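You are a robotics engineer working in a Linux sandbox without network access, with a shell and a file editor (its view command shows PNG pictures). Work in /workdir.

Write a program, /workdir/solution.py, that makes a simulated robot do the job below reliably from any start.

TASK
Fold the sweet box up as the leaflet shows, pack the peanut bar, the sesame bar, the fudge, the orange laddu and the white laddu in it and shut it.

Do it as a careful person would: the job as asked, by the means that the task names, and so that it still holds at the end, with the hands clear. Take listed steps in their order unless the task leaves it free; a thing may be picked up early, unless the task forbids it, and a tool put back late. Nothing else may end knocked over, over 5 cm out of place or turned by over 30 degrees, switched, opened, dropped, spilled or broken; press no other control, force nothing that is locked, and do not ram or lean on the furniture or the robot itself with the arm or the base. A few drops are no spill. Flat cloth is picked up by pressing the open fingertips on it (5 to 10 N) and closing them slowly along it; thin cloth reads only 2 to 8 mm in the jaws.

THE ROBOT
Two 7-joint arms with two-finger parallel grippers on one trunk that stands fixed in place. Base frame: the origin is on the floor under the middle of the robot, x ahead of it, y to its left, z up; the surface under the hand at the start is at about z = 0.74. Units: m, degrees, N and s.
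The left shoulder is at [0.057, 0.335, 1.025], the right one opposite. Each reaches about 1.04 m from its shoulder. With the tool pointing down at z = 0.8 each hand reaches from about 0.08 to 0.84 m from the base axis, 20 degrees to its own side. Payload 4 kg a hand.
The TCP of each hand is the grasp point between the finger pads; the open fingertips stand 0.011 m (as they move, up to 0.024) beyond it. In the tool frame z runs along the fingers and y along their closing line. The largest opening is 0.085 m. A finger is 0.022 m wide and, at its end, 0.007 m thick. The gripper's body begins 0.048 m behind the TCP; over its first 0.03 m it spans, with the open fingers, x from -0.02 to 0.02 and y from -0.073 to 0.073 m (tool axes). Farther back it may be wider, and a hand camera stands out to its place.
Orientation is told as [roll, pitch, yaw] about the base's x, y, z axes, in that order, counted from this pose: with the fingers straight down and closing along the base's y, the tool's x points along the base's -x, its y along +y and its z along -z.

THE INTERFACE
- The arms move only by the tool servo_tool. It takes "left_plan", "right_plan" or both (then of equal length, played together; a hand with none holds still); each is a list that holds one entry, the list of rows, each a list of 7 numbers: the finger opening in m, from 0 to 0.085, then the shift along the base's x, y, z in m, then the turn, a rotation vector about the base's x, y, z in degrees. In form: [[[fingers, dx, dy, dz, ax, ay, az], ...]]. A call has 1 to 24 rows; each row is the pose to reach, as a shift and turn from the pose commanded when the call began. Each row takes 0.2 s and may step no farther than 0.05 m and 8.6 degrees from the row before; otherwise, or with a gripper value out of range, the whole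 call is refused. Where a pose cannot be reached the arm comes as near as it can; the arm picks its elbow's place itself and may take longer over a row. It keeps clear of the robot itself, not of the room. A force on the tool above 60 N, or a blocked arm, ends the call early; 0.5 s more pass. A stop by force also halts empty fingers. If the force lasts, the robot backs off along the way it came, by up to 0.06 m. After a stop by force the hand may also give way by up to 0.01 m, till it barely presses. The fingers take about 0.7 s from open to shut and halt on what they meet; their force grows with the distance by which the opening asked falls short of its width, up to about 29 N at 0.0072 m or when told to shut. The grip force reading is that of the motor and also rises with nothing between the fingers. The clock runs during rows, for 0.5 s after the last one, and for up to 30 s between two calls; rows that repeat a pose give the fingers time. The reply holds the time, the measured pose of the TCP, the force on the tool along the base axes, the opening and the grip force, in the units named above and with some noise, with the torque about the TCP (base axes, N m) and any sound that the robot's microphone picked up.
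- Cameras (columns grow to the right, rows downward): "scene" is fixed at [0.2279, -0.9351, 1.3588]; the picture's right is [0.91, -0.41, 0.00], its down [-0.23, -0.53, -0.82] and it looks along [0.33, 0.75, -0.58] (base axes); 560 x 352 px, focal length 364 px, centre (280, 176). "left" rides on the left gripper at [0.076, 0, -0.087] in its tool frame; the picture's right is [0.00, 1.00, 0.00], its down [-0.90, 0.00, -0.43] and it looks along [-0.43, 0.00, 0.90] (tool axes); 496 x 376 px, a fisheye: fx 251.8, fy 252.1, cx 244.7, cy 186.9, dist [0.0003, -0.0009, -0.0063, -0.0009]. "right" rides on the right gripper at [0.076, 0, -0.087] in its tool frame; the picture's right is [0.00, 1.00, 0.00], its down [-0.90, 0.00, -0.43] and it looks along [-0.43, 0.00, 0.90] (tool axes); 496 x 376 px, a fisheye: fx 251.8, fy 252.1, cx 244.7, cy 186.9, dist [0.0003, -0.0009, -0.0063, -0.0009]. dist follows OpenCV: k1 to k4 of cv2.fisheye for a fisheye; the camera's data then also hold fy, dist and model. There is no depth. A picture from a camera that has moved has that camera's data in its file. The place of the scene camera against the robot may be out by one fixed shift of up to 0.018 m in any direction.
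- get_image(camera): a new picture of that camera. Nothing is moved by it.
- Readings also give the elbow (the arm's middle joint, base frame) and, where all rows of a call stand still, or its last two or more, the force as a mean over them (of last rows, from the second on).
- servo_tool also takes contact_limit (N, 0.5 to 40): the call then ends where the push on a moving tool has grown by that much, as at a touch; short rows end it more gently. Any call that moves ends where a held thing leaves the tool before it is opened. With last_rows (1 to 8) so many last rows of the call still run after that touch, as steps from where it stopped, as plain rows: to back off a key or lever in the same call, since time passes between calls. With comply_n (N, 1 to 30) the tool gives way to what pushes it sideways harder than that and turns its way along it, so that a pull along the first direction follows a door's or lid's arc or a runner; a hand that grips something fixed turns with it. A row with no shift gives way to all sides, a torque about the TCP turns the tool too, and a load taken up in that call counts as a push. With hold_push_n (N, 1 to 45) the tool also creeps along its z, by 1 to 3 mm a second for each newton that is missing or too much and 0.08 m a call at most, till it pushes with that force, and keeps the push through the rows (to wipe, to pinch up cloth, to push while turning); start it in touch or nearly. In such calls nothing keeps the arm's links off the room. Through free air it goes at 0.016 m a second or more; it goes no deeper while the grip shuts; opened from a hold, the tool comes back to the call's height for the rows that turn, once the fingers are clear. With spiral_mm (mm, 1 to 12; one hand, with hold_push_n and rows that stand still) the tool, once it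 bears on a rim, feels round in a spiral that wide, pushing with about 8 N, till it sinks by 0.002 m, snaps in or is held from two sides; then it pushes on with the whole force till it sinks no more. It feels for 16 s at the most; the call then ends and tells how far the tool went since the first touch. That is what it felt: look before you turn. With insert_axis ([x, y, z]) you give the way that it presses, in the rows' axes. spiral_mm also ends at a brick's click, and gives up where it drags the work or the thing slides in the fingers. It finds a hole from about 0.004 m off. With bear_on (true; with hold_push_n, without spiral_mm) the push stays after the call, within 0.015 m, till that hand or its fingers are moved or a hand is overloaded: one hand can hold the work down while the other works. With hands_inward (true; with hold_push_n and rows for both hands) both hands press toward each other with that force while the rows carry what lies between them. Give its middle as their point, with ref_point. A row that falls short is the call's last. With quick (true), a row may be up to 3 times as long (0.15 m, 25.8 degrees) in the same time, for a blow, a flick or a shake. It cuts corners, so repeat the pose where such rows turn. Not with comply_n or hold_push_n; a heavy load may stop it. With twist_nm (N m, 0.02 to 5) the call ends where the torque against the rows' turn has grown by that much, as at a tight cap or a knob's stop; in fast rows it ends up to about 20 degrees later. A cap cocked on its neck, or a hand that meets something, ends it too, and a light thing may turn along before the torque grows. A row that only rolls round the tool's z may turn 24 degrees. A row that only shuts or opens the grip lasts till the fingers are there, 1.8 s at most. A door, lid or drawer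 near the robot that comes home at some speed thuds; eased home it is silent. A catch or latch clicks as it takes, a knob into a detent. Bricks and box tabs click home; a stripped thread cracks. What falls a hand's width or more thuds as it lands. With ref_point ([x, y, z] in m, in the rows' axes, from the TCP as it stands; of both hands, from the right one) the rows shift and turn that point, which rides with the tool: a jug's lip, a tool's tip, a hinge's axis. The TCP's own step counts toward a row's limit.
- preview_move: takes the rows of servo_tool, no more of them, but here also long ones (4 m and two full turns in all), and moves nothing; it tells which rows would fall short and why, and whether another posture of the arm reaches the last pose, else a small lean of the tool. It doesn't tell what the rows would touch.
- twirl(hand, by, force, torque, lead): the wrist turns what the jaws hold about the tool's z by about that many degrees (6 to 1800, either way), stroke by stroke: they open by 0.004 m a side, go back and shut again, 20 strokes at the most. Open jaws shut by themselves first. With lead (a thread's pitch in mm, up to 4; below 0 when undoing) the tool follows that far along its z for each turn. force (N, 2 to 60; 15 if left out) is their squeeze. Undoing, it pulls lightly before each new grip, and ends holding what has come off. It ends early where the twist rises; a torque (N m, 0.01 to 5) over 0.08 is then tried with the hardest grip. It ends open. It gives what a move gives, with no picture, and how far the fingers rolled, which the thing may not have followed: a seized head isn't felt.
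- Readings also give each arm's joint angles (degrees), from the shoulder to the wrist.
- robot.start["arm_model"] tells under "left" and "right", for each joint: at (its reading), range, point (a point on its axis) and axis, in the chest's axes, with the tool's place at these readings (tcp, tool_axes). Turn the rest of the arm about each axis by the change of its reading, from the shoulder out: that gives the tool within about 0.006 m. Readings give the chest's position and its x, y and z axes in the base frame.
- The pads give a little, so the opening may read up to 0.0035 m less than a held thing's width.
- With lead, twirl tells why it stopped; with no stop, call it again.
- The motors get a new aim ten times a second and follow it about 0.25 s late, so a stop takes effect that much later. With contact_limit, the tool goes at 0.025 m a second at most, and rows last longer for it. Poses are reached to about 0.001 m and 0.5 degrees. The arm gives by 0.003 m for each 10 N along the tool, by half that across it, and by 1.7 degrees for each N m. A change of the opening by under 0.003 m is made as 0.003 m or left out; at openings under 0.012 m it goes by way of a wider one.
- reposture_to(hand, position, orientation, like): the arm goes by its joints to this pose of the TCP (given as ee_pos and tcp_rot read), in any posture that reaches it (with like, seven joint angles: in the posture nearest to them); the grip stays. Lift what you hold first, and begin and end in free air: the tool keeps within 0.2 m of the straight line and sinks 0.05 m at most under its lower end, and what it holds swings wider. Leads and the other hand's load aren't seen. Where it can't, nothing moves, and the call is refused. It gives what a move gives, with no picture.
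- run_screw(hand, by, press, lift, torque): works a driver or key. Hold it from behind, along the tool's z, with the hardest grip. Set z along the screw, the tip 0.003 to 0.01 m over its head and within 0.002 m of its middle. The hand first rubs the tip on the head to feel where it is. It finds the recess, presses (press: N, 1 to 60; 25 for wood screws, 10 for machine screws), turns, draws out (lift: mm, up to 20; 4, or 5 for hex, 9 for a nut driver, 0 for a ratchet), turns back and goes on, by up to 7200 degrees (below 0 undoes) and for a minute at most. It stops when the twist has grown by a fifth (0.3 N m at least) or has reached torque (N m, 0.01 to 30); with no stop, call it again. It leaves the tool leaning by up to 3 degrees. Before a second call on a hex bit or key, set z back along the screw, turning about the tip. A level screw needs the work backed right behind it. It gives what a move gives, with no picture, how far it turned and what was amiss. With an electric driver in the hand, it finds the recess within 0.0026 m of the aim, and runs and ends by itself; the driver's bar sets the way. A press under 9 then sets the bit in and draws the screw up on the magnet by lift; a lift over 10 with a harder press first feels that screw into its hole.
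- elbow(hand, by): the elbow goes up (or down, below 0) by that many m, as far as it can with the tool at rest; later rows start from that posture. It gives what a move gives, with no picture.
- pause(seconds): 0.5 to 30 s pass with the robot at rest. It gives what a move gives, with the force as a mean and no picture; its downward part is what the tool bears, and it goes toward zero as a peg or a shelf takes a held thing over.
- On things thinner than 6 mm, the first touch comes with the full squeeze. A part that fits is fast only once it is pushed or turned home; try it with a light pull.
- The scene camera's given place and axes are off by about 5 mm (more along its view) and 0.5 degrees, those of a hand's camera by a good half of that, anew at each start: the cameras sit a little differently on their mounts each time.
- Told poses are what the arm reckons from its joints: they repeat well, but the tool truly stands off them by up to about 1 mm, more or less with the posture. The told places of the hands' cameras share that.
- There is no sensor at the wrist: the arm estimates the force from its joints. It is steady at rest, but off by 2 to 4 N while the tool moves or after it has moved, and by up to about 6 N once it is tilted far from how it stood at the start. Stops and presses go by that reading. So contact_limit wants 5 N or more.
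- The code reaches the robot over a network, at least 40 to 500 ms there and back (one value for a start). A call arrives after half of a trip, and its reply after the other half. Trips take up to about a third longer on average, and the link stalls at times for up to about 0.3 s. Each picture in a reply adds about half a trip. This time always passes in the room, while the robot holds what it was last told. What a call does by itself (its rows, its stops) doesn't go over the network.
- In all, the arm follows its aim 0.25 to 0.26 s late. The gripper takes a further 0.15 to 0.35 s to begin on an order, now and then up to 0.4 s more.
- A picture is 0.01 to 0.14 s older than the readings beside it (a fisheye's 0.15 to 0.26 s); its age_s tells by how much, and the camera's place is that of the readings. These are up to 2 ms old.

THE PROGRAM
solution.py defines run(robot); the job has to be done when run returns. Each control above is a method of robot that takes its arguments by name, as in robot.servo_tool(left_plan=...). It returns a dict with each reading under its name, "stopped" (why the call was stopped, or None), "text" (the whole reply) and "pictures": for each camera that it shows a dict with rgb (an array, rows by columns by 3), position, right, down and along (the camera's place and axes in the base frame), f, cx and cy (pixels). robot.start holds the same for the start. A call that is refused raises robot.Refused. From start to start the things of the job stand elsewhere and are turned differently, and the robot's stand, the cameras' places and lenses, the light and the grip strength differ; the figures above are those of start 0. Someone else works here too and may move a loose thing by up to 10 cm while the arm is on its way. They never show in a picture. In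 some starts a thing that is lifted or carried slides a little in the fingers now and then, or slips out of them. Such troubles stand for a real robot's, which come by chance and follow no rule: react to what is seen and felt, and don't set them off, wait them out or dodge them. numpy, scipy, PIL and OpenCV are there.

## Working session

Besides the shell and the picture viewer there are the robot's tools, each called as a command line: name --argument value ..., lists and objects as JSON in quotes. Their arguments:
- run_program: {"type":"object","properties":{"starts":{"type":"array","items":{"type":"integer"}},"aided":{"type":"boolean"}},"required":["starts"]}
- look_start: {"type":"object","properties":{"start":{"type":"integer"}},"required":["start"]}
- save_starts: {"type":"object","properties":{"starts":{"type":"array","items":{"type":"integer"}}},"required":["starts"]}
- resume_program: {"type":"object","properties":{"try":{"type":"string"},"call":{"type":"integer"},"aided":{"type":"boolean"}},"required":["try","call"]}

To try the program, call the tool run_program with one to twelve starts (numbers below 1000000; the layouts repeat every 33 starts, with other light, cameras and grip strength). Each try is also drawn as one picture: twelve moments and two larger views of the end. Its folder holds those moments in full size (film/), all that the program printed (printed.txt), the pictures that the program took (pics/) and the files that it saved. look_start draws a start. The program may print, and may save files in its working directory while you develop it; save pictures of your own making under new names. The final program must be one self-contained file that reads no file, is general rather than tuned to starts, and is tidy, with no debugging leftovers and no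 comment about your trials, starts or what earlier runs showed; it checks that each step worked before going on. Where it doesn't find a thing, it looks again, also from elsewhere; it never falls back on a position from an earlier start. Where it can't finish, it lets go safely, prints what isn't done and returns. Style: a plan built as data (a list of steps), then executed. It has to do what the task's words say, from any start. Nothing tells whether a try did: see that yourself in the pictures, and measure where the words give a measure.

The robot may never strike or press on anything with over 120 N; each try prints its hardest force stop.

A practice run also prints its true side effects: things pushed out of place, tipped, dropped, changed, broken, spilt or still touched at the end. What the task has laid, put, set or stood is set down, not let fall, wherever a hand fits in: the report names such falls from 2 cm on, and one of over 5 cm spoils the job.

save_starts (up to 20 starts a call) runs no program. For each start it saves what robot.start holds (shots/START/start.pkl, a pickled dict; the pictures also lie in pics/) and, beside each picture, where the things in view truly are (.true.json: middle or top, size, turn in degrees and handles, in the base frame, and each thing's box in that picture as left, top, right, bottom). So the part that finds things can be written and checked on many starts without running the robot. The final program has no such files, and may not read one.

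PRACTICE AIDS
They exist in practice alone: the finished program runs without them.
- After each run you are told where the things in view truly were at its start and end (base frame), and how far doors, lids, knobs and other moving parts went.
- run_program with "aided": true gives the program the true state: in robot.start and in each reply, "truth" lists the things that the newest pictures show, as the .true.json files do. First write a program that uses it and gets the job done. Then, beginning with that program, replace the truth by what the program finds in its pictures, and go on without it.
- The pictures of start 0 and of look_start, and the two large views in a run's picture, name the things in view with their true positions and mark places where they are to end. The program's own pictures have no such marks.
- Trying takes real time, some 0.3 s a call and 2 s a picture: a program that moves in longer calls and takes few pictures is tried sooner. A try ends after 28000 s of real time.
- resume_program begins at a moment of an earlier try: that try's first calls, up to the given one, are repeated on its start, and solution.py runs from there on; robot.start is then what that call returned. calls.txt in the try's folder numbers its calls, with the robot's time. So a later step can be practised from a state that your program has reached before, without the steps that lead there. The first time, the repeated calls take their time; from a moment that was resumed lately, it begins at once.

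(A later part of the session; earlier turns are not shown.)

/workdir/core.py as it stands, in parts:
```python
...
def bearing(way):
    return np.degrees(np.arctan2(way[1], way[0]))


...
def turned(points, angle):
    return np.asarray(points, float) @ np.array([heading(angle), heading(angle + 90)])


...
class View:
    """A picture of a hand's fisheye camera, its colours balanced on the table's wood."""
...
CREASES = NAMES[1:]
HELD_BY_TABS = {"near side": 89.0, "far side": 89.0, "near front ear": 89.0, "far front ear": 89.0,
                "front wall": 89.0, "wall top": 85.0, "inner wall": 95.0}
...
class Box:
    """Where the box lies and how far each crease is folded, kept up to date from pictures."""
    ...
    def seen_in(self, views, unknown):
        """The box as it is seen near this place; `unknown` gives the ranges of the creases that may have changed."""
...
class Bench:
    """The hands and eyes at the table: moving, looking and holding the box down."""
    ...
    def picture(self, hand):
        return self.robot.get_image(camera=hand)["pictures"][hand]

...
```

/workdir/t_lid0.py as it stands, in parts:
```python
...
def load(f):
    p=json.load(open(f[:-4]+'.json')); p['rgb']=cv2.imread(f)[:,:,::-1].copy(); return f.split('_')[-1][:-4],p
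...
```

```bash
cd /workdir && sed -n 135,330p src/b_box.py; tail -90 src/f_pack.py; ls -d */ ; ls tries 2>/dev/null | tail -14
```

```text
    for end, sx in (("near", -1), ("far", 1)):
        panels[end + " side"] = ("floor", (sx * 91.5, 0), (sx, 0), mirrored(side, sx))
        panels[end + " front ear"] = (end + " side", (0, 93.3), (0, 1), mirrored(ear, sx))
        panels[end + " back ear"] = (end + " side", (0, -93.3), (0, -1), mirrored(ear, sx, -1))
        panels[end + " wing"] = ("lid", (sx * 86.8, 0), (sx, 0), mirrored(wing, sx))
    return {name: Panel(parent, *(np.array(part, float) for part in parts))
            for name, (parent, *parts) in panels.items()}


PANELS = make_panels()
NAMES = list(PANELS)
CREASES = NAMES[1:]
HELD_BY_TABS = {"near side": 89.0, "far side": 89.0, "near front ear": 89.0, "far front ear": 89.0,
                "front wall": 89.0, "wall top": 85.0, "inner wall": 95.0}
NOTHING, CUT_EDGE = -1, -2
MAP_CORNER, MAP_SCALE = np.array([-150.0, -380.0]), 3


def make_panel_map():
    """A raster of the flat blank that holds each panel's number."""
    raster = np.full((300 * MAP_SCALE, 592 * MAP_SCALE), NOTHING, np.int16)
    for number, panel in enumerate(PANELS.values()):
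        corners = (panel.outline - MAP_CORNER)[:, ::-1] * MAP_SCALE
        cv2.fillPoly(raster, [corners.astype(np.int32)], number)
    return raster


def make_rim():
    """Points along the panels' outlines: panel number, place and outward normal."""
    rim = []
    for number, panel in enumerate(PANELS.values()):
        sense = np.sign(cv2.contourArea(panel.outline.astype(np.float32), True))
        for a, b in zip(panel.outline, np.roll(panel.outline, -1, 0)):
            length = np.linalg.norm(b - a)
            along = (b - a) / length
            if length > 9:
                rim += [(number, *(a + s * along), *turned(along, -90 * sense)) for s in sweep(4, length - 4, 6)]
    rim = np.array(rim)
    return rim[:, 0].astype(int), rim[:, 1:3], rim[:, 3:5]


PANEL_MAP = make_panel_map()
RIM_PANEL, RIM_POINT, RIM_NORMAL = make_rim()


def family(name):
    """A panel and all that hangs on it."""
    return [name] + [n for child in NAMES if PANELS[child].parent == name for n in family(child)]


class Box:
    """Where the box lies and how far each crease is folded, kept up to date from pictures."""

    def __init__(self, place=(0, 0, 0), angle=None):
        self.place = np.array(place, float)
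        self.angle = dict(angle or dict.fromkeys(CREASES, 0.0))
        self.match = 0.0

    def to_table(self, q):
        yaw = self.place[2]
        return np.r_[turned(q[:2], yaw) + self.place[:2], q[2], q[3] + yaw, turned(q[4:6], yaw), q[6]]

    def from_table(self, q):
        yaw = self.place[2]
        return np.r_[self.local(q[:2]), q[2], q[3] - yaw, turned(q[4:6], -yaw), q[6]]

    def local(self, points):
        return turned(points - self.place[:2], -self.place[2])

    def frames(self):
        """For each panel, the turn and shift that take the flat blank to the table frame."""
        turns, shifts = [rotation((0, 0, self.place[2]))], [np.r_[self.place[:2], 0]]
        for name in CREASES:
            parent, hinge, out, _ = PANELS[name]
            number = NAMES.index(parent)
            fold = rotation(np.array([out[1], -out[0], 0]) * self.angle[name])
            pivot = np.array([*hinge, CARD / 2])
            turns.append(turns[number] @ fold)
            shifts.append(turns[number] @ (pivot - fold @ pivot) + shifts[number])
        return np.array(turns), np.array(shifts)

    def folded(self, numbers, points):
        turns, shifts = self.frames()
        return np.einsum("nij,nj->ni", turns[numbers], points) + shifts[numbers]

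    def corners(self, name):
        outline = PANELS[name].outline
        return self.folded([NAMES.index(name)] * len(outline), np.c_[outline, np.full(len(outline), CARD)])

    def cast(self, view, rays, names=NAMES):
        """What each ray meets first (a panel's number, CUT_EDGE or NOTHING), and how far off."""
        met, depth = np.full(len(rays), NOTHING), np.full(len(rays), np.inf)
        turns, shifts = self.frames()
        for number in map(NAMES.index, names):
            eye, ways = (view.at - shifts[number]) @ turns[number], rays @ turns[number]
            near = CARD if eye[2] > CARD / 2 else 0
            for level, what in ((near, number), (CARD - near, CUT_EDGE)):
                far = (level - eye[2]) / (ways[:, 2] + 1e-12)
                cell = (eye[:2] + far[:, None] * ways[:, :2] - MAP_CORNER) * MAP_SCALE
                cell = np.clip(cell, 0, np.array(PANEL_MAP.shape) - 1).astype(int)
                hit = (PANEL_MAP[cell[:, 0], cell[:, 1]] == number) & (far > 0) & (far < depth)
                met[hit], depth[hit] = what, far[hit]
        return met, depth

    def sought_in(self, views, most_turn=180):
        """The box as it is found roughly, anywhere on the table: where most of it falls on card in the pictures."""
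        cell, half = 6, 65
        xs, ys = np.arange(-60, 1250, cell), np.arange(-950, 750, cell)
        spots = np.argwhere(PANEL_MAP[::12, ::12] >= 0) * 12
        flat = np.c_[spots / MAP_SCALE + MAP_CORNER, np.zeros(len(spots))]
        points = Box(angle=self.angle).folded(PANEL_MAP[tuple(spots.T)], flat)
        levels = CARD + 16 * np.round(points[:, 2] / 16)
        evidence = {z: card_evidence(views, grid(xs, ys, z)) for z in set(levels)}
        found = []
        for yaw in self.place[2] + sweep(-most_turn, most_turn, 3):
            cells, scores = np.int32(np.round(turned(points[:, :2], yaw) / cell + half)), 0
            for z, layer in evidence.items():
                shape = np.zeros((2 * half + 1,) * 2, np.float32)
                np.add.at(shape, tuple(cells[levels == z].T), 1)
                scores += cv2.matchTemplate(layer, shape, cv2.TM_CCORR)
            _, score, _, (column, row) = cv2.minMaxLoc(scores)
            found.append((score, xs[row + half], ys[column + half], yaw))
        return Box(max(found)[1:], self.angle)

    def seen_in(self, views, unknown):
        """The box as it is seen near this place; `unknown` gives the ranges of the creases that may have changed."""
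        box = Box(self.place, self.angle)
        for reaches_mm in ((20, 8), (35, 20, 12, 8)):
            box.fit(views, reaches_mm, {})
            for name, (low, high) in unknown.items():
                box.scan(views, name, low, high)
            box.fit(views, (5, 3), {name: 2.0 for name in CREASES if box.angle[name]})
            if box.match > 0.6:
                break
        return box

    def scan(self, views, name, low, high):
        """Sets one crease to the angle at which the box looks most like the pictures."""
        moving, angles = family(name), sweep(low, high, 3)
        swept = []
        for self.angle[name] in angles[::3]:
            swept += [self.corners(n) for n in moving]
        scores = np.zeros(len(angles))
        for view in views:
            area = np.zeros(view.clear.shape, np.uint8)
            cv2.fillConvexPoly(area, cv2.convexHull(np.int32(view.project(np.concatenate(swept)))), 1)
            rows, columns = np.nonzero(cv2.dilate(area, disc(6)) * view.clear)
            every = len(rows) // 6000 + 1
            rows, columns = rows[::every], columns[::every]
            rays, votes = view.rays(np.c_[columns, rows]), 2 * view.card[rows, columns] - 1
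            rest, rest_depth = self.cast(view, rays, [n for n in NAMES if n not in moving])
            for k, self.angle[name] in enumerate(angles):
                met, depth = self.cast(view, rays, moving)
                met = np.where(depth < rest_depth, met, rest)
                scores[k] += every * (votes[met >= 0].sum() + view.cut[rows, columns][met == CUT_EDGE].sum())
        self.angle[name] = angles[np.argmax(scores)]

    def match_edges(self, view, reach):
        """Pairs the rim points in sight with yellow edges at most `reach` off; also counts the former."""
        turns, shifts = self.frames()
        above = np.einsum("ni,ni->n", view.at - shifts, turns[:, :, 2]) > CARD / 2
        flat = np.c_[RIM_POINT, CARD * above[RIM_PANEL]]
        points = self.folded(RIM_PANEL, flat)
        pixels = view.project(points)
        along, outward = (view.project(self.folded(RIM_PANEL, flat + np.c_[way, np.zeros(len(way))])) - pixels
                          for way in (turned(RIM_NORMAL, 90), RIM_NORMAL))
        normals = turned(along, 90) / (np.linalg.norm(along, axis=1, keepdims=True) + 1e-9)
        normals *= np.sign(np.sum(normals * outward, axis=1, keepdims=True))
        keep = sample(view.clear, pixels[None])[0] > 0.99
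        for offset in (-3, 1.5, 3.5):
            met, _ = self.cast(view, view.rays(pixels + offset * normals))
            keep &= met == RIM_PANEL if offset < 0 else met < 0
        keep[0] |= not keep.any()
        numbers, flat, pixels, normals = RIM_PANEL[keep], flat[keep], pixels[keep], normals[keep]
        scale = view.focal[0] / np.linalg.norm(points[keep] - view.at, axis=1)
        limit = np.clip(reach * scale, 2, 60)[:, None]
        offsets = np.arange(-int(limit.max()) - 4, int(limit.max()) + 5)
        lines = pixels[:, None] + offsets[None, :, None] * normals[:, None]
        profile, card = sample(view.yellowness, lines), sample(view.card, lines)
        inner, outer = np.roll(profile, 3, 1), np.roll(profile, -3, 1)
        drop = np.roll(profile, 1, 1) - np.roll(profile, -1, 1)
        before, after = np.roll(drop, 1, 1), np.roll(drop, -1, 1)
        edge = ((drop >= before) & (drop > after) & (drop > 0.2 * inner) & (outer < 0.55 * inner)
                & (np.roll(card, 3, 1) > 0.5) & (sample(view.clear, lines) > 0.99) & (np.abs(offsets) <= limit))
        best = np.arange(len(edge)), np.argmin(np.where(edge, np.abs(offsets), 999), axis=1)
        fine = (after - before)[best] / (2 * np.maximum((2 * drop - before - after)[best], 1e-6))
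        seen = pixels + (offsets[best[1]] + fine)[:, None] * normals
        return [part[edge[best]] for part in (numbers, flat, seen, normals, scale)], len(numbers)

    def fit(self, views, reaches_mm, doubt, errors=None):
        """Fits the place, the creases in `doubt` and, if given, the cameras' errors to the edges seen.

        `match` then tells what share of the rim points in sight lie on an edge.
        """
        hands = list(errors or ())
        prior = np.r_[self.place, [self.angle[name] for name in doubt], np.zeros(8 * len(hands))]
        self.move(10, left=laying)
        self.move(left=[at_height(laying[-1], 120)])

    def is_inside(self, name):
        """Whether a sweet lies in the tray, clear of where the wings and the flap come down."""
        outline = self.box.local(footprint(name, self.sweets[name]))
        return np.all((outline > (-82, -89)) & (outline < (82, 80)))

    def in_tray(self, slot):
        return np.r_[placed(slot[:2], self.box.place), slot[2] + self.box.place[2], 0, 0]

    def free_slots(self, name):
        """Places in the tray that are clear of the other sweets, the sweet's own first."""
        own = np.array(SWEETS[name].slot, float)
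        slots = [own + way for way in itertools.product(range(-108, 109, 6), range(-108, 109, 6), (0, 45, -45, 90))]
        taken = np.concatenate([[(0, 0, 0)]] + [top_points(other, at) for _, other, at in self.others(name)])[:, :2]
        for slot in sorted(slots, key=lambda slot: np.linalg.norm((slot - own) / (1, 1, 1.5))):
            goal = self.in_tray(slot)
            apart = np.abs(turned(taken - goal[:2], -goal[2])) - (SWEETS[name].width / 2, SWEETS[name].length / 2)
            if np.all(np.abs(footprint(name, slot) + (0, 4)) < (76, 79)) and apart.max(axis=1).min() > 5:
                yield goal

    def pack(self, name):
        """Lays a sweet in the tray, anew if it has fallen in; one that lies awkwardly is first set down nearer."""
        self.over(left=eye_over(10, 40, 200, 160, 15), right=pose(0, -277, 230, -180, opening=45))
        self.look(*HANDS)
        self.sweets.update({other: self.in_tray(slot) for other, slot in self.packed.items()})
        self.find_again(name)
        grasp = self.choose_grasp(name, itertools.islice(self.free_slots(name), 9), CARD)
        if not grasp and not (name in self.awkward and self.is_inside(name)):
            self.awkward.add(name)
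            self.set_aside(name)
            self.find_again(name)
            grasp = self.choose_grasp(name, self.free_slots(name), CARD)
            require(grasp, f"the fingers don't get at the {name}")
        if grasp:
            self.carry(name, grasp)
        place = self.sweets[name]
        self.packed[name] = np.r_[self.box.local(place[:2]), place[2] - self.box.place[2]]


Step = namedtuple("Step", "what action arguments", defaults=[()])
PLAN = [
    Step("find the blank", Job.calibrate),
    Step("find the sweets", Job.survey),
    Step("clear the work place", Job.make_room),
    Step("lay the blank straight", Job.lay_straight),
    Step("fold the near side up", Job.raise_panel, ("near side", 160, 78)),
    Step("fold the far side up", Job.raise_panel, ("far side", 160, 78)),
    Step("turn the near front ear in", Job.turn_ear, ("near front ear", RIGHT_ON_FLOOR, 180, (0, 10), 135, 50)),
    Step("turn the far front ear in", Job.turn_ear, ("far front ear", RIGHT_ON_FLOOR, 180, (-11, 15), 135, 50)),
    Step("fold the front wall up", Job.raise_front),
    Step("roll the inner wall in", Job.roll_in),
    Step("seat the tabs", Job.seat_tabs),
    Step("turn the near back ear in", Job.turn_ear, ("near back ear", LEFT_IN_TRAY, -180, (0, -10), 180, 82)),
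    Step("turn the far back ear in", Job.turn_ear, ("far back ear", LEFT_IN_TRAY, -180, (0, -10), 180, 82)),
    Step("draw the tray nearer", Job.draw_near),
    Step("fold the back wall up", Job.raise_back),
    Step("rest the lid on the table", Job.rest_lid),
    Step("crease the near wing", Job.raise_panel, ("near wing", 172, 80)),
    Step("crease the far wing", Job.raise_panel, ("far wing", 172, 80)),
    Step("crease the flap", Job.raise_panel, ("flap", 108, 38)),
    Step("crease the near wing anew", Job.raise_panel, ("near wing", 172, 80)),
    Step("lift the lid off the table", Job.lift_lid),
    *(Step("pack the " + name, Job.pack, (name,)) for name in SWEETS),
    Step("shut the lid", Job.shut_lid),
]
ATTEMPTS = 4


def carry_out(job, step):
    """Tries a step until its checks pass, letting go and looking anew in between."""
    for attempt in range(ATTEMPTS):
        try:
            job.take_stock(attempt > 0)
            step.action(job, *step.arguments)
            return True
        except (Trouble, job.robot.Refused, ValueError, IndexError, cv2.error) as trouble:
            print(f"{step.what}: {trouble}")
            job.let_go()
    return False


def run(robot):
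    job = Job(robot)
    for number, step in enumerate(PLAN):
        if not carry_out(job, step):
            print("Not done: " + "; ".join(rest.what for rest in PLAN[number:]))
            return
    print("The box is folded, packed and shut.")
__pycache__/
pics/
runs/
shots/
src/
start0/
tmp/
```

```bash
cd /workdir && cat > t_lid2.py <<'E'
import pickle,numpy as np
from core import *
from t_lid0 import load
D=pickle.load(open('tmp/lid.pkl','rb'))
g=lambda b:180-b.angle['lid']-b.angle['back wall']
for d,(gain,err,F) in D.items():
    if d[-3:] not in ('130','135','143','136','137'): continue
    V=[View(h,p,gain[h],err[h]) for h,p in map(load,F[5:7])]
    l,r=(1000*np.array(v.picture['position'][:2]) for v in V); yaw=bearing(l-r)-bearing((-30,320)); pl=np.r_[l-turned((0,130),yaw),yaw]
    out=[]
    for wing,ear,back in ((89,89,90),(70,89,90),(60,89,90),(89,60,90),(89,75,90),(70,70,90),(89,89,86),(89,89,94),(70,70,86)):
        A={n:89.0 for n in CREASES}; A.update(HELD_BY_TABS); A.update({'back wall':back,'lid':90.,'flap':90.,'near wing':wing,'far wing':wing,'near back ear':ear,'far back ear':ear})
        b=Box(pl,A).seen_in(V,{'lid':(45,93)})
        out.append(f"{g(b):5.1f}/{b.match:.2f}")
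    print(d[-3:],*out)
E
python3 t_lid2.py; cat t_lid0.py | head -30; grep -n "def take_stock" -A 22 src/*.py; cat runs/096*135*/printed.txt 2>/dev/null || ls runs | tail -14
```

```text
130  -0.7/0.90   0.8/0.88  -0.4/0.76  -0.7/0.65  -0.8/0.79   0.7/0.75  -1.1/0.65   2.1/0.71  -0.5/0.69
135   2.0/0.81  -0.7/0.78  -0.2/0.79  -0.2/0.74   2.0/0.70   1.6/0.68  -0.2/0.90   1.1/0.73   0.2/0.65
136   1.8/0.78   2.1/0.88   0.0/0.74  -0.1/0.71   1.8/0.69   2.0/0.68  -0.3/0.65   1.7/0.69   0.5/0.72
137   0.3/0.78  -1.1/0.78   1.5/0.64  -1.2/0.82   1.8/0.66   0.5/0.68  -0.5/0.90  -1.9/0.88  -0.2/0.65
143  -0.7/0.98  -1.7/0.86   0.5/0.72  -0.7/0.67  -0.7/0.88  -1.9/0.62  -1.3/0.82   1.5/0.88  -0.0/0.67
import glob,json,pickle,cv2,numpy as np
from multiprocessing import Pool
from core import *
def load(f):
    p=json.load(open(f[:-4]+'.json')); p['rgb']=cv2.imread(f)[:,:,::-1].copy(); return f.split('_')[-1][:-4],p
def one(d):
    F=[f for f in sorted(glob.glob(d+'/pics/*.png')) if '/000_' not in f]
    P={h:[] for h in HANDS}
    for f in F[:8]:
        h,p=load(f); P[h].append(p)
    err={h:np.zeros(8) for h in HANDS}; gain={h:colour_gain(h,P[h]) for h in HANDS}
    V=[View(h,p,gain[h],err[h]) for h in HANDS for p in P[h]]
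    b=Box().sought_in(V); b.fit(V,(25,12),{}); b.fit(V,(10,6,3,2),{},err)
    k=next(i for i in range(len(F)-40,len(F)) if 'right' in F[i] and all(abs(json.load(open(f[:-4]+'.json'))['position'][2]-0.99)<.006 for f in F[i-1:i+1]))
    return d,(gain,err,F[k-6:k+3])
if __name__=='__main__':
    D=dict(Pool(2).map(one,sorted(glob.glob('runs/084_*'))[:11]+sorted(glob.glob('runs/096_*'))))
    pickle.dump(D,open('tmp/lid.pkl','wb')); print(len(D))
    ims=[cv2.imread(D[d][2][k]) for d in ('runs/096_start135','runs/096_start143','runs/084_start130') for k in (0,5,6)]
    cv2.imwrite('tmp/m.png',cv2.resize(np.vstack([np.hstack(ims[i:i+3]) for i in (0,3,6)]),None,fx=.8,fy=.8,interpolation=cv2.INTER_AREA))
src/f_pack.py:198:    def take_stock(self, after_trouble):
src/f_pack.py-199-        """Readies the arms for a step; after trouble, also finds the box and brings it back if it has strayed."""
src/f_pack.py-200-        if self.arms.is_twisted():
src/f_pack.py-201-            self.let_go()
src/f_pack.py-202-            self.arms.move({hand: [at_height(q, max(q[2], 230))] for hand, q in self.arms.aim.items()})
src/f_pack.py-203-            self.arms.get_ready()
src/f_pack.py-204-        if after_trouble and self.gain:
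src/f_pack.py-205-            self.find_box()
src/f_pack.py-206-            if self.laid_out and not self.is_in_place(1 if not self.packed else 3):
src/f_pack.py-207-                if self.locked:
src/f_pack.py-208-                    self.draw_near()
src/f_pack.py-209-                else:
src/f_pack.py-210-                    self.lay_straight()
src/f_pack.py-211-
src/f_pack.py-212-    def view_over(self, spot, height):
src/f_pack.py-213-        """The left hand's view of a spot of the table, from as nearly above as it reaches."""
src/f_pack.py-214-        yaw = 180 + bearing(spot - SHOULDER["left"][:2])
src/f_pack.py-215-        eyes = [eye_over(*(spot + short * heading(yaw)), height, yaw, tilt)
src/f_pack.py-216-                for short, tilt in ((-25, 10), (0, 25), (20, 35), (50, 45), (120, 45))]
src/f_pack.py-217-        self.travel(height - 110, left=first_in_reach("left", eyes))
src/f_pack.py-218-        return self.view("left")
src/f_pack.py-219-
src/f_pack.py-220-    def look_over(self, spot, name=None):
shut the lid: the lid has come up again
shut the lid: the box isn't where it was
shut the lid: the box isn't where it was
shut the lid: the box isn't where it was
Not done: shut the lid
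```

```bash
cd /workdir && cat > t_lid3.py <<'E'
import pickle,numpy as np,sys
from multiprocessing import Pool
from core import *
from t_lid0 import load
D=pickle.load(open('tmp/lid.pkl','rb'))
g=lambda b:180-b.angle['lid']-b.angle['back wall']
def one(d):
    gain,err,F=D[d]
    V=[View(h,p,gain[h],err[h]) for h,p in map(load,F[:7])]
    l,r=(1000*np.array(v.picture['position'][:2]) for v in V[5:7]); yaw=bearing(l-r)-bearing((-30,320)); pl=np.r_[l-turned((0,130),yaw),yaw]
    A={n:70.0 for n in CREASES}; A.update(HELD_BY_TABS); A.update({'back wall':24.,'lid':0.,'flap':50.})
    out=[]
    def note(b): out.append(f"g{g(b):.0f} m{b.match:.2f} bw{b.angle['back wall']:.0f} w{b.angle['near wing']:.0f},{b.angle['far wing']:.0f} f{b.angle['flap']:.0f} {(b.place-pl).round(0)}")
    b=Box(pl,A).seen_in(V[:2],{'back wall':(0,60),'near wing':(20,95),'far wing':(20,95),'near back ear':(20,95),'far back ear':(20,95)}); note(b); out.append(f"ears {b.angle['near back ear']:.0f} {b.angle['far back ear']:.0f}")
    b.angle.update({'back wall':90.,'lid':43.}); b=b.seen_in(V[2:3],{}); note(b)
    b.angle.update({'back wall':90.,'lid':65.}); b=b.seen_in(V[3:4],{'lid':(45,90),'flap':(15,90)}); note(b)
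    b.angle.update({'lid':82.,'flap':95.}); b=b.seen_in(V[4:5],{'lid':(60,93),'flap':(15,99)}); note(b)
    b.angle.update({'lid':90.,'flap':90.}); c=b.seen_in(V[5:7],{'lid':(45,93)}); note(c)
    S={n:89. for n in CREASES}; S.update(HELD_BY_TABS)
    b.angle.update(S); c=b.seen_in(V[5:7],{'lid':(45,93)}); note(c)
    return d[-3:]+'\n   '+'\n   '.join(out)
for s in Pool(2).map(one,[d for d in D if d[-3:] in ('130','135','143','136')]): print(s)
E
python3 t_lid3.py
```

```text
130
   g151 m0.91 bw29 w93,88 f50 [-1.  3.  0.]
   ears 20 95
   g45 m0.78 bw92 w92,89 f50 [-1.  4.  0.]
   g24 m0.68 bw90 w92,89 f47 [-2.  7.  0.]
   g9 m0.71 bw90 w92,89 f99 [-1.  4.  0.]
   g-1 m0.76 bw89 w92,89 f90 [-1.  5.  0.]
   g1 m0.85 bw89 w89,89 f89 [-2.  5.  0.]
135
   g152 m0.84 bw28 w92,86 f50 [-1. -0. -0.]
   ears 95 95
   g47 m0.55 bw90 w92,86 f50 [-0. -0. -0.]
   g22 m0.62 bw91 w92,86 f47 [-1.  2. -0.]
   g8 m0.68 bw91 w92,86 f96 [-1. -2. -0.]
   g-0 m0.95 bw88 w92,86 f90 [-1. -0. -0.]
   g2 m0.94 bw88 w89,89 f89 [-2.  0. -0.]
136
   g153 m0.89 bw27 w94,92 f50 [ 0. -1. -0.]
   ears 95 92
   g44 m0.84 bw92 w94,91 f50 [-0. -0. -0.]
   g24 m0.63 bw90 w94,91 f47 [-1.  2. -0.]
   g8 m0.67 bw90 w94,91 f96 [-1. -1. -0.]
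   g1 m0.85 bw88 w94,91 f90 [ 2.  1. -0.]
   g-2 m0.92 bw88 w89,89 f89 [-1.  1. -0.]
143
   g151 m0.87 bw29 w91,87 f50 [ 1. -2. -0.]
   ears 95 95
   g44 m0.80 bw92 w90,87 f50 [-0. -1.  0.]
   g23 m0.67 bw91 w90,87 f47 [-0.  1.  0.]
   g8 m0.69 bw91 w90,87 f99 [-0. -1.  0.]
   g-0 m0.99 bw89 w90,87 f90 [ 0. -1. -0.]
   g-1 m0.95 bw89 w89,89 f89 [-0. -0.  0.]
```

```bash
cd /workdir && cat mk.py; ls src; cat src/z* 2>/dev/null | head -80; ls runs/096_start135; tail -30 runs/096_start135/calls.txt | cut -c1-160
```

```text
#!/usr/bin/env python3
# mk.py final | mk.py [stop=N] [att=N] [res=RUN:STEP] [hook=file]
import sys,glob,pickle,base64,zlib,py_compile
s=''.join(open(f).read() for f in sorted(glob.glob('/workdir/src/?_*.py')))
open('/workdir/core.py','w').write(s)
if sys.argv[1:]!=['final']:
    o=dict(a.split('=') for a in sys.argv[1:]); st=''
    if 'res' in o:
        r,i=o['res'].split(':'); d=glob.glob(f'/workdir/runs/{r}')[0]; b=pickle.load(open(d+'/states.pkl','rb'))[int(i)]
        st=base64.b64encode(zlib.compress(b)).decode(); print('resume',d.split('/')[-1],'call',pickle.loads(b)['n'])
    s+=open('/workdir/src/dev.py').read()+f"STOP={o.get('stop',99)}\nSTATE={st!r}\n"+(f"ATTEMPTS={o['att']}\n" if 'att' in o else '')+(open(o['hook']).read() if 'hook' in o else '')
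open('/workdir/solution.py','w').write(s); py_compile.compile('/workdir/solution.py',doraise=True)
a_arms.py
b_box.py
c_sweets.py
d_paths.py
dev.py
e_job.py
f_pack.py
calls.txt
film
film.png
pics
printed.txt
solution.py
414 652.3 s get_image
415 652.5 s get_image
416 662.7 s servo_tool
417 663.7 s servo_tool
418 663.8 s get_image
419 664.0 s get_image
420 665.4 s servo_tool
421 669.4 s servo_tool
422 670.5 s servo_tool
423 672.8 s servo_tool
424 672.9 s get_image
425 675.7 s servo_tool
426 677.6 s servo_tool
427 678.9 s servo_tool
428 681.5 s servo_tool
429 681.6 s get_image
430 684.5 s servo_tool
431 689.2 s servo_tool
432 689.3 s get_image
433 689.4 s get_image
434 699.2 s servo_tool
435 701.0 s servo_tool
436 701.1 s get_image
437 701.2 s get_image
438 702.6 s servo_tool
439 707.2 s servo_tool
440 709.1 s servo_tool
441 711.5 s servo_tool
442 711.6 s get_image
443 714.7 s servo_tool
```

```bash
cd /workdir && cat src/dev.py; cat > tmp/hook_lid.py <<'E'
_look0 = Bench.look
def _look(self, *hands, unknown=None):
    before = (self.box.place.copy(), dict(self.box.angle))
    try:
        _look0(self, *hands, unknown=unknown)
    finally:
        if len(self.packed) == 5:
            print("LOOK", hands, self.box.place.round(1), round(self.box.match, 2), {k: round(v) for k, v in self.box.angle.items()})
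            import pickle as _p
            _LOG.append((before, self.gain, self.errors))
            _p.dump(_LOG, open("lidlog.pkl", "wb"))
_LOG = []
Bench.look = _look
E
./mk.py hook=tmp/hook_lid.py
```

```text
# ======================= development harness (not part of the final file)
import pickle,base64,zlib,sys,time,traceback
TN={'front wall':'front wall','wall top':'wall top','inner wall':'inner wall','back wall':'back wall','lid':'lid','flap':'lid flap'}
for e_,t_ in (('near','right'),('far','left')): TN.update({e_+' side':t_+' side',e_+' front ear':t_+' front ear',e_+' back ear':t_+' back ear',e_+' wing':t_+' lid wing'})
def ab(n): return {'far wing':'fwi','near wing':'nwi'}.get(n) or ''.join(w[0] for w in n.split())
def trueplace(T):
    K={'front wall':(0,96.6),'back wall':(0,-96.6),'left side':(91.5,0),'right side':(-91.5,0)}; A=[];B=[]
    for t in T:
        if t['name']=='sweet box': A.append((0,0)); B.append(t['centre'][:2])
        elif t['name'][10:] in K: A.append(K[t['name'][10:]]); B.append(t['pivot'][:2])
    if len(A)<2: return None
    a=np.array(A)@[1,1j]; b=np.array(B)@[1,1j]*1000; r=np.sum((b-b.mean())*np.conj(a-a.mean())); r/=abs(r); o=b.mean()-r*a.mean()
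    return np.array([o.real,o.imag,np.degrees(np.angle(r))])
Bench.felt=lambda j,h:np.r_[turned(j.arms.force(h)[:2],-j.box.place[2]),j.arms.force(h)[2]]
class Spy:
    def __init__(s,robot): s.r=robot; s.start=robot.start; s.Refused=robot.Refused; s.n=0; s.tp=np.zeros(3); s.A={}; np.set_printoptions(suppress=True); s.log=open('log.txt','w'); s.jl=open('joints.txt','w'); s.pics=[]; s.last=robot.start; s.job=None
    def p(s,*a): print(*a,file=s.log,flush=True)
    def servo_tool(s,**k):
        r=s.last=s.r.servo_tool(**k); s.n+=1; j=s.job; j.arms.reading=r
        f=sys._getframe(1)
        while f.f_code.co_name in ('move','go','travel','over','feel_along','_faulty'): f=f.f_back
        print(s.n,f.f_code.co_name,*[f"{h[0]} {np.round(r[h+'_joint angles']).astype(int).tolist()} {np.round(j.arms.measured(h)[:6]).astype(int).tolist()}" for h in HANDS if h+'_plan' in k],file=s.jl,flush=True)
        o=f"  {s.n} {f.f_code.co_name}:{f.f_lineno-f.f_code.co_firstlineno} t{r['t']:.0f}"
        for h in HANDS:
            if h+'_plan' in k: q=j.tip(h); o+=f" {h[0].upper()}{q[0]:.0f},{q[1]:.0f},{q[2]:.0f}"+(f" w{q[6]:.1f} g{j.arms.grip_force(h):.0f}" if (j.arms.grip_force(h)>1 and q[6]>.3) or f.f_code.co_name in ('close_on','carry') else '')+(f" ask{k[h+'_plan'][0][-1][0]*1000:.1f}" if f.f_code.co_name=='carry' else '')
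            F=j.felt(h)
            if np.abs(F).max()>2.5: o+=f" f{h[0]}("+' '.join(f'{x:.0f}' for x in F)+')'
            J=np.array(r[h+'_joint angles']); lim=np.abs(J-(0,0,0,73.5,0,0,0))>np.array([175,126,175,71.5,175,117,175])-4
            if h+'_plan' in k and (lim.any() or J[5]<8 or J[1]<8): s.p(f'!J {s.n}',h,*J.round().astype(int))
        A={t['name'][10:]:t['now'] for t in r.get('truth') or [] if 'now' in t}
        for n in CREASES:
            if abs(A.get(TN[n],s.A.get(n,0))-s.A.get(n,0))>2.5: s.A[n]=A[TN[n]]; o+=f" *{ab(n)}{s.A[n]:.0f}"
        tp=trueplace(r.get('truth') or [])
        if tp is not None and np.any(np.abs(tp-s.tp)>(2.5,2.5,1.5)): o+=' *box'+','.join(f'{x:.0f}' for x in tp-j.box.place); s.tp=tp
        s.p(o)
        for l in r['text'].split('\n'):
            if not l.startswith(('t:','left_','right_','chest','stops so')) and 'joints allow' not in l: s.p(f'!! {s.n}',l[:170])
        return r
    def reposture_to(s,**k):
        r=s.last=s.r.reposture_to(**k); s.n+=1; s.p('!! reposture',r[k['hand']+'_joint angles'],r['stopped']); return r
    def get_image(s,camera):
        r=s.last=s.r.get_image(camera=camera); s.n+=1; j=s.job
        s.pics.append(dict(n=s.n,hand=camera,pic=r['pictures'][camera],truth=r.get('truth'),place=j.box.place.copy(),angle=dict(j.box.angle),step=s.step)); return r
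def run(robot):
    spy=Spy(robot); job=spy.job=Job(spy); first=0; states={}
    HOLDS=[None,LEFT_ON_FLOOR,RIGHT_ON_FLOOR,LEFT_ON_LID,LEFT_IN_TRAY]
    if STATE:
        S=pickle.loads(zlib.decompress(base64.b64decode(STATE))); spy.n=S.pop('n'); w=S.pop('what'); first=[p.what for p in PLAN].index(w)
        job.box.place=S.pop('place'); job.box.angle=S.pop('angle'); job.arms.aim=S.pop('aim'); job.arms.clicks=S.pop('clicks'); job.holding=HOLDS[S.pop('hold')]; job.__dict__.update(S); job.sweets={n:np.r_[p,0,0][:5] for n,p in job.sweets.items()}
    fit=Box.fit
    def logfit(b,views,reach,doubt,errors=None):
        r=fit(b,views,reach,doubt,errors)
        if reach[-1]<=3:
            T=spy.last.get('truth') or []; tp=trueplace(T); A={t['name'][10:]:t['now'] for t in T if 'now' in t}
            o=f" V{spy.n} {b.match:.2f} at {b.place.round(1)}"+(f" err {(b.place-tp).round(1)}" if tp is not None else '')
            for n in CREASES:
                a=b.angle[n]; t=A.get(TN[n])
                if n not in ("wall top","inner wall") and (abs(a-shown.get(n,0))>5 or (t is not None and abs(a-t)>5)): o+=f" {ab(n)}={a:.0f}"+(f"/{t:.0f}" if t is not None else ''); shown[n]=a
            spy.p(re.sub(' +',' ',o))
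            if errors: spy.p(' V cal',*[e.round(1).tolist() for e in errors.values()])
        return r
    rows0=Arms.rows
    def rows(a,paths,step):
        R=rows0(a,paths,step)
        if sys._getframe(1).f_code.co_name=='move':
            g=min(gap_between(**{**a.aim,**r}) for r in R)
            if g<0: spy.p(f'!G {spy.n+1} gap {g:.0f}')
        return R
    Arms.rows=rows
    shown={}; Box.fit=logfit
    so=sort_out
    def logsort(found,*a):
        P=so(found,*a); T={t['name']:t for t in spy.last.get('truth') or []}; o=f' S{spy.n}'
        for sc,n,p in found:
            if P.get(n) is p and sc!=1: o+=f" {n.split()[0]} {sc:.2f} "+(f"e{(p[:2]-np.array(T[n]['centre'][:2])*1000).round().tolist()}" if n in T else str(p.round().tolist()))
        spy.p(o.replace('.0,',',').replace('.0]',']')); return P
    globals()['sort_out']=logsort
    si=sightings
    def logsight(view,name,c,r,**a):
        S=si(view,name,c,r,**a); t={t['name']:t for t in spy.last.get('truth') or []}.get(name)
        if a: spy.p(f'DD  F{spy.n}',(f"true {(np.array(t['centre'][:2])*1000-c[:2]).round()} y{t['yaw']%180:.0f} t{t['tilt']} |" if t else '?'),*[f"{sc:.2f} {np.r_[p[:2]-(np.array(t['centre'][:2])*1000 if t else c[:2]),p[2]%180,p[3:]].round().astype(int).tolist()}".replace(', ',',') for sc,_,p in sorted(S,key=lambda s:-s[0])[:2] if sc>.5])
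        if r<20: spy.p(f' A{spy.n}',*[f'{sc:.2f} {(p-c)[:2].round()}' for sc,_,p in S[:1]])
        return S
    globals()['sightings']=logsight
    to=tint_of; stash={}
    def logto(c):
        r=to(c)
        if r.ndim==3: stash['seen']=r
        return r
    globals()['tint_of']=logto
    ih=Job.is_in_hand
    def logih(j,name,lift):
        r=ih(j,name,lift); own,ca=(np.linalg.norm(stash['seen']-to(k),axis=-1) for k in (SWEETS[name].colour,CARD_COLOUR))
        spy.p(f' H{spy.n} {name} {np.mean(own-ca>TINT_SPREAD):.2f}',*[round(t['centre'][2]*1000-740) for t in spy.last.get('truth') or [] if t['name']==name]); return r
    Job.is_in_hand=logih
    globals()['print']=lambda *a,**k:(__builtins__['print'] if isinstance(__builtins__,dict) else __builtins__.print)(*(a if k else ('XX',spy.n)+a+(() if sys.exc_info()[0] in (Trouble,None) else (traceback.format_exc()[-600:],))),**(k or dict(file=spy.log,flush=True)))
    lg=job.let_go
    def let_go(): spy.get_image('scene'); return lg() if ATTEMPTS>1 else None
    job.let_go=let_go
    try:
        for i,step in list(enumerate(PLAN))[first:]:
            S={k:v for k,v in job.__dict__.items() if k not in ('robot','arms','box','holding','let_go')}
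            S.update(n=spy.n,what=step.what,place=job.box.place,angle=job.box.angle,aim=job.arms.aim,clicks=job.arms.clicks,hold=[h is job.holding for h in HOLDS].index(True))
            states[i]=pickle.dumps(S); spy.step=i
            spy.p(f"== {i} {step.what} (call {spy.n}, t {job.arms.reading['t']:.0f})"+(f" edge {job.table_edge} work {job.work_place}" if i==2 else ''))
            if i==STOP: HOOK(job,spy); break
            if not carry_out(job,step): spy.p('XX FAILED'); break
        else: spy.p(f"== DONE t {job.arms.reading['t']:.0f}")
    except Exception: spy.p('XX',traceback.format_exc()[-900:])
    finally:
        pickle.dump(states,open('states.pkl','wb')); pickle.dump(dict(pics=spy.pics,gain=job.gain,errors=job.errors),open('out.pkl','wb'))
def HOOK(job,spy): pass
def TR(job,spy,tag=''):
    T=spy.last.get('truth') or []; tp=trueplace(T); A={t['name'][10:]:t['now'] for t in T if 'now' in t}
    spy.p(' T',tag,(tp-job.box.place).round(1) if tp is not None else '',*[f"{ab(n)}={A[TN[n]]:.0f}" for n in CREASES if abs(A.get(TN[n],0))>0.9]); return {n:A[TN[n]] for n in CREASES if TN[n] in A},tp
```

run_program --starts '[135,143,130]'

```text
start 135: the program ran to its end; ended at 605 s after 388 calls; force stops 0; side effects: none; picture: runs/097_start135/film.png
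truly, at the start (base frame, m): sweet box middle [0.57, -0.239, 0.741], turned 172.0 degrees; peanut bar middle [0.498, 0.151, 0.75], turned -3.0 degrees; sweet box inside top [0.57, -0.241, 0.743], turned 172.0 degrees; sesame bar middle [0.698, 0.043, 0.75], turned 9.0 degrees; fudge middle [0.813, -0.026, 0.751], turned 92.0 degrees; orange laddu middle [0.601, 0.072, 0.756], turned 17.0 degrees; white laddu middle [0.5, 0.028, 0.756], turned 155.0 degrees; sweet box right side middle [0.454, -0.223, 0.741], turned to 0.0 degrees (shut 90.0, open 0.0); sweet box right front ear middle [0.472, -0.101, 0.741], turned to -0.0 degrees (shut 90.0, open 0.0); sweet box front wall middle [0.588, -0.118, 0.741], turned to -0.0 degrees (shut 90.0, open 0.0); sweet box right back ear middle [0.437, -0.343, 0.741], turned to 0.0 degrees (shut 90.0, open 0.0); sweet box back wall middle [0.552, -0.36, 0.741], turned to -0.0 degrees (shut 90.0, open 0.0); sweet box wall top middle [0.592, -0.09, 0.741], turned to -0.0 degrees (shut 90.0, open 0.0); sweet box inner wall middle [0.596, -0.062, 0.741], turned to 0.0 degrees (shut 90.0, open 0.0); sweet box left side middle [0.686, -0.256, 0.741], turned to 0.0 degrees (shut 90.0, open 0.0); sweet box left front ear middle [0.703, -0.135, 0.741], turned to -0.0 degrees (shut 90.0, open 0.0)
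truly, at the end (base frame, m): sweet box inside top [0.516, -0.164, 0.743], turned 179.0 degrees; sweet box wall top middle [0.517, -0.068, 0.792], turned to 92.8 degrees (shut 90.0, open 0.0); sweet box front wall middle [0.517, -0.065, 0.767], turned to 89.5 degrees (shut 90.0, open 0.0); sweet box inner wall middle [0.517, -0.072, 0.767], turned to 86.4 degrees (shut 90.0, open 0.0); sweet box lid flap middle [0.517, -0.077, 0.768], turned to 86.3 degrees (shut 90.0, open 0.0); sweet box back wall middle [0.515, -0.26, 0.767], turned to 87.6 degrees (shut 90.0, open 0.0); sweet box lid middle [0.516, -0.169, 0.791], turned to 93.4 degrees (shut 90.0, open 0.0); sweet box right lid wing middle [0.429, -0.165, 0.771], turned to 89.5 degrees (shut 90.0, open 0.0); sweet box right side middle [0.425, -0.161, 0.767], turned to 89.7 degrees (shut 90.0, open 0.0); sweet box left lid wing middle [0.604, -0.167, 0.771], turned to 89.0 degrees (shut 90.0, open 0.0); sweet box left side middle [0.608, -0.163, 0.767], turned to 89.7 degrees (shut 90.0, open 0.0)
truly, parts that move: sweet box right side turns from 90 (shut) to 0 (open) degrees: 0 at the start, 0 to 161.6 on the way, 89.7 at the end; sweet box right front ear turns from 90 (shut) to 0 (open) degrees: -0 at the start, -78.9 to 132.9 on the way, 89.6 at the end; sweet box front wall turns from 90 (shut) to 0 (open) degrees: -0 at the start, -0 to 91.8 on the way, 89.5 at the end; sweet box right back ear turns from 90 (shut) to 0 (open) degrees: 0 at the start, -78.9 to 172 on the way, 89.4 at the end; sweet box back wall turns from 90 (shut) to 0 (open) degrees: -0 at the start, -0.9 to 90.5 on the way, 87.6 at the end; sweet box wall top turns from 90 (shut) to 0 (open) degrees: -0 at the start, -0 to 94.4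 on the way, 92.8 at the end; sweet box inner wall turns from 90 (shut) to 0 (open) degrees: 0 at the start, 0 to 109.8 on the way, 86.4 at the end; sweet box left side turns from 90 (shut) to 0 (open) degrees: 0 at the start, 0 to 161 on the way, 89.7 at the end

start 143: the program ran to its end; ended at 687 s after 409 calls; force stops 0; side effects: none; picture: runs/097_start143/film.png
truly, at the start (base frame, m): sweet box middle [0.61, -0.193, 0.741], turned 147.0 degrees; peanut bar middle [0.835, 0.095, 0.75], turned 15.0 degrees; sweet box inside top [0.609, -0.194, 0.743], turned 147.0 degrees; sesame bar middle [0.545, 0.177, 0.75], turned -168.0 degrees; fudge middle [0.545, 0.054, 0.751], turned -153.0 degrees; orange laddu middle [0.63, 0.093, 0.756], turned -47.0 degrees; white laddu middle [0.724, 0.192, 0.756], turned 73.0 degrees; sweet box right back ear middle [0.446, -0.231, 0.741], turned to 0.0 degrees (shut 90.0, open 0.0); sweet box back wall middle [0.544, -0.295, 0.741], turned to -0.0 degrees (shut 90.0, open 0.0); sweet box right side middle [0.512, -0.129, 0.741], turned to 0.0 degrees (shut 90.0, open 0.0); sweet box right lid wing middle [0.388, -0.338, 0.741], turned to 0.0 degrees (shut 90.0, open 0.0); sweet box lid middle [0.48, -0.393, 0.741], turned to 0.0 degrees (shut 90.0, open 0.0); sweet box left back ear middle [0.642, -0.359, 0.741], turned to 0.0 degrees (shut 90.0, open 0.0); sweet box right front ear middle [0.579, -0.026, 0.741], turned to -0.0 degrees (shut 90.0, open 0.0); sweet box left lid wing middle [0.568, -0.455, 0.741], turned to 0.0 degrees (shut 90.0, open 0.0); sweet box left side middle [0.709, -0.257, 0.741], turned to 0.0 degrees (shut 90.0, open 0.0)
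truly, at the end (base frame, m): sweet box inside top [0.523, -0.157, 0.743], turned 179.0 degrees; sweet box wall top middle [0.524, -0.062, 0.793], turned to 89.2 degrees (shut 90.0, open 0.0); sweet box front wall middle [0.524, -0.058, 0.767], turned to 89.4 degrees (shut 90.0, open 0.0); sweet box inner wall middle [0.524, -0.066, 0.767], turned to 90.0 degrees (shut 90.0, open 0.0); sweet box lid flap middle [0.524, -0.07, 0.768], turned to 86.9 degrees (shut 90.0, open 0.0); sweet box back wall middle [0.521, -0.253, 0.767], turned to 88.0 degrees (shut 90.0, open 0.0); sweet box lid middle [0.523, -0.162, 0.791], turned to 92.9 degrees (shut 90.0, open 0.0); sweet box right lid wing middle [0.436, -0.158, 0.771], turned to 90.8 degrees (shut 90.0, open 0.0); sweet box right side middle [0.431, -0.154, 0.767], turned to 89.4 degrees (shut 90.0, open 0.0); sweet box left lid wing middle [0.61, -0.16, 0.771], turned to 89.9 degrees (shut 90.0, open 0.0); sweet box left side middle [0.614, -0.157, 0.767], turned to 89.4 degrees (shut 90.0, open 0.0)
truly, parts that move: sweet box right back ear turns from 90 (shut) to 0 (open) degrees: 0 at the start, -78.9 to 172 on the way, 89.5 at the end; sweet box back wall turns from 90 (shut) to 0 (open) degrees: -0 at the start, -1.4 to 90.5 on the way, 88 at the end; sweet box right side turns from 90 (shut) to 0 (open) degrees: 0 at the start, 0 to 161.6 on the way, 89.4 at the end; sweet box right lid wing turns from 90 (shut) to 0 (open) degrees: 0 at the start, 0 to 168.6 on the way, 90.8 at the end; sweet box lid turns from 90 (shut) to 0 (open) degrees: 0 at the start, -2.1 to 92.9 on the way, 92.9 at the end; sweet box left back ear turns from 90 (shut) to 0 (open) degrees: 0 at the start, -69.2 to 172 on the way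, 89.5 at the end; sweet box right front ear turns from 90 (shut) to 0 (open) degrees: -0 at the start, -78.9 to 135.7 on the way, 89.6 at the end; sweet box left lid wing turns from 90 (shut) to 0 (open) degrees: 0 at the start, 0 to 172 on the way, 89.9 at the end

start 130: the program ran to its end; ended at 629 s after 381 calls; force stops 0; side effects: none; picture: runs/097_start130/film.png
truly, at the start (base frame, m): sweet box middle [0.657, -0.264, 0.741], turned 179.0 degrees; peanut bar middle [0.668, 0.03, 0.75], turned 24.0 degrees; sweet box inside top [0.657, -0.265, 0.743], turned 179.0 degrees; sesame bar middle [0.742, 0.245, 0.75], turned 71.0 degrees; fudge middle [0.563, 0.061, 0.751], turned 139.0 degrees; orange laddu middle [0.81, 0.063, 0.756], turned 83.0 degrees; white laddu middle [0.695, 0.156, 0.756], turned -118.0 degrees; sweet box right front ear middle [0.542, -0.14, 0.741], turned to -0.0 degrees (shut 90.0, open 0.0); sweet box right side middle [0.54, -0.262, 0.741], turned to 0.0 degrees (shut 90.0, open 0.0); sweet box front wall middle [0.659, -0.141, 0.741], turned to -0.0 degrees (shut 90.0, open 0.0); sweet box wall top middle [0.659, -0.113, 0.741], turned to -0.0 degrees (shut 90.0, open 0.0); sweet box inner wall middle [0.659, -0.084, 0.741], turned to 0.0 degrees (shut 90.0, open 0.0); sweet box right back ear middle [0.538, -0.384, 0.741], turned to 0.0 degrees (shut 90.0, open 0.0); sweet box back wall middle [0.655, -0.386, 0.741], turned to -0.0 degrees (shut 90.0, open 0.0); sweet box left front ear middle [0.776, -0.143, 0.741], turned to -0.0 degrees (shut 90.0, open 0.0); sweet box left side middle [0.774, -0.265, 0.741], turned to 0.0 degrees (shut 90.0, open 0.0)
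truly, at the end (base frame, m): sweet box inside top [0.563, -0.103, 0.743], turned -180.0 degrees; sweet box wall top middle [0.562, -0.008, 0.793], turned to 87.4 degrees (shut 90.0, open 0.0); sweet box front wall middle [0.562, -0.005, 0.767], turned to 89.4 degrees (shut 90.0, open 0.0); sweet box inner wall middle [0.562, -0.012, 0.768], turned to 91.8 degrees (shut 90.0, open 0.0); sweet box lid flap middle [0.562, -0.016, 0.769], turned to 86.5 degrees (shut 90.0, open 0.0); sweet box back wall middle [0.563, -0.199, 0.767], turned to 87.6 degrees (shut 90.0, open 0.0); sweet box lid middle [0.563, -0.108, 0.791], turned to 93.3 degrees (shut 90.0, open 0.0); sweet box right lid wing middle [0.477, -0.106, 0.771], turned to 94.4 degrees (shut 90.0, open 0.0); sweet box right side middle [0.471, -0.102, 0.767], turned to 89.4 degrees (shut 90.0, open 0.0); sweet box left lid wing middle [0.65, -0.105, 0.771], turned to 89.3 degrees (shut 90.0, open 0.0); sweet box left side middle [0.655, -0.101, 0.767], turned to 89.4 degrees (shut 90.0, open 0.0); leaflet middle [0.959, -0.183, 0.873], turned -92.0 degrees
truly, parts that move: sweet box right front ear turns from 90 (shut) to 0 (open) degrees: -0 at the start, -78.9 to 133.9 on the way, 89.6 at the end; sweet box right side turns from 90 (shut) to 0 (open) degrees: 0 at the start, 0 to 161.5 on the way, 89.4 at the end; sweet box front wall turns from 90 (shut) to 0 (open) degrees: -0 at the start, -0 to 91.5 on the way, 89.4 at the end; sweet box wall top turns from 90 (shut) to 0 (open) degrees: -0 at the start, -0 to 90.2 on the way, 87.4 at the end; sweet box inner wall turns from 90 (shut) to 0 (open) degrees: 0 at the start, 0 to 118.8 on the way, 91.8 at the end; sweet box right back ear turns from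 90 (shut) to 0 (open) degrees: 0 at the start, -78.9 to 172 on the way, 89.6 at the end; sweet box back wall turns from 90 (shut) to 0 (open) degrees: -0 at the start, -0.6 to 90.5 on the way, 87.6 at the end; sweet box left front ear turns from 90 (shut) to 0 (open) degrees: -0 at the start, -73 to 130.7 on the way, 89.6 at the end
```

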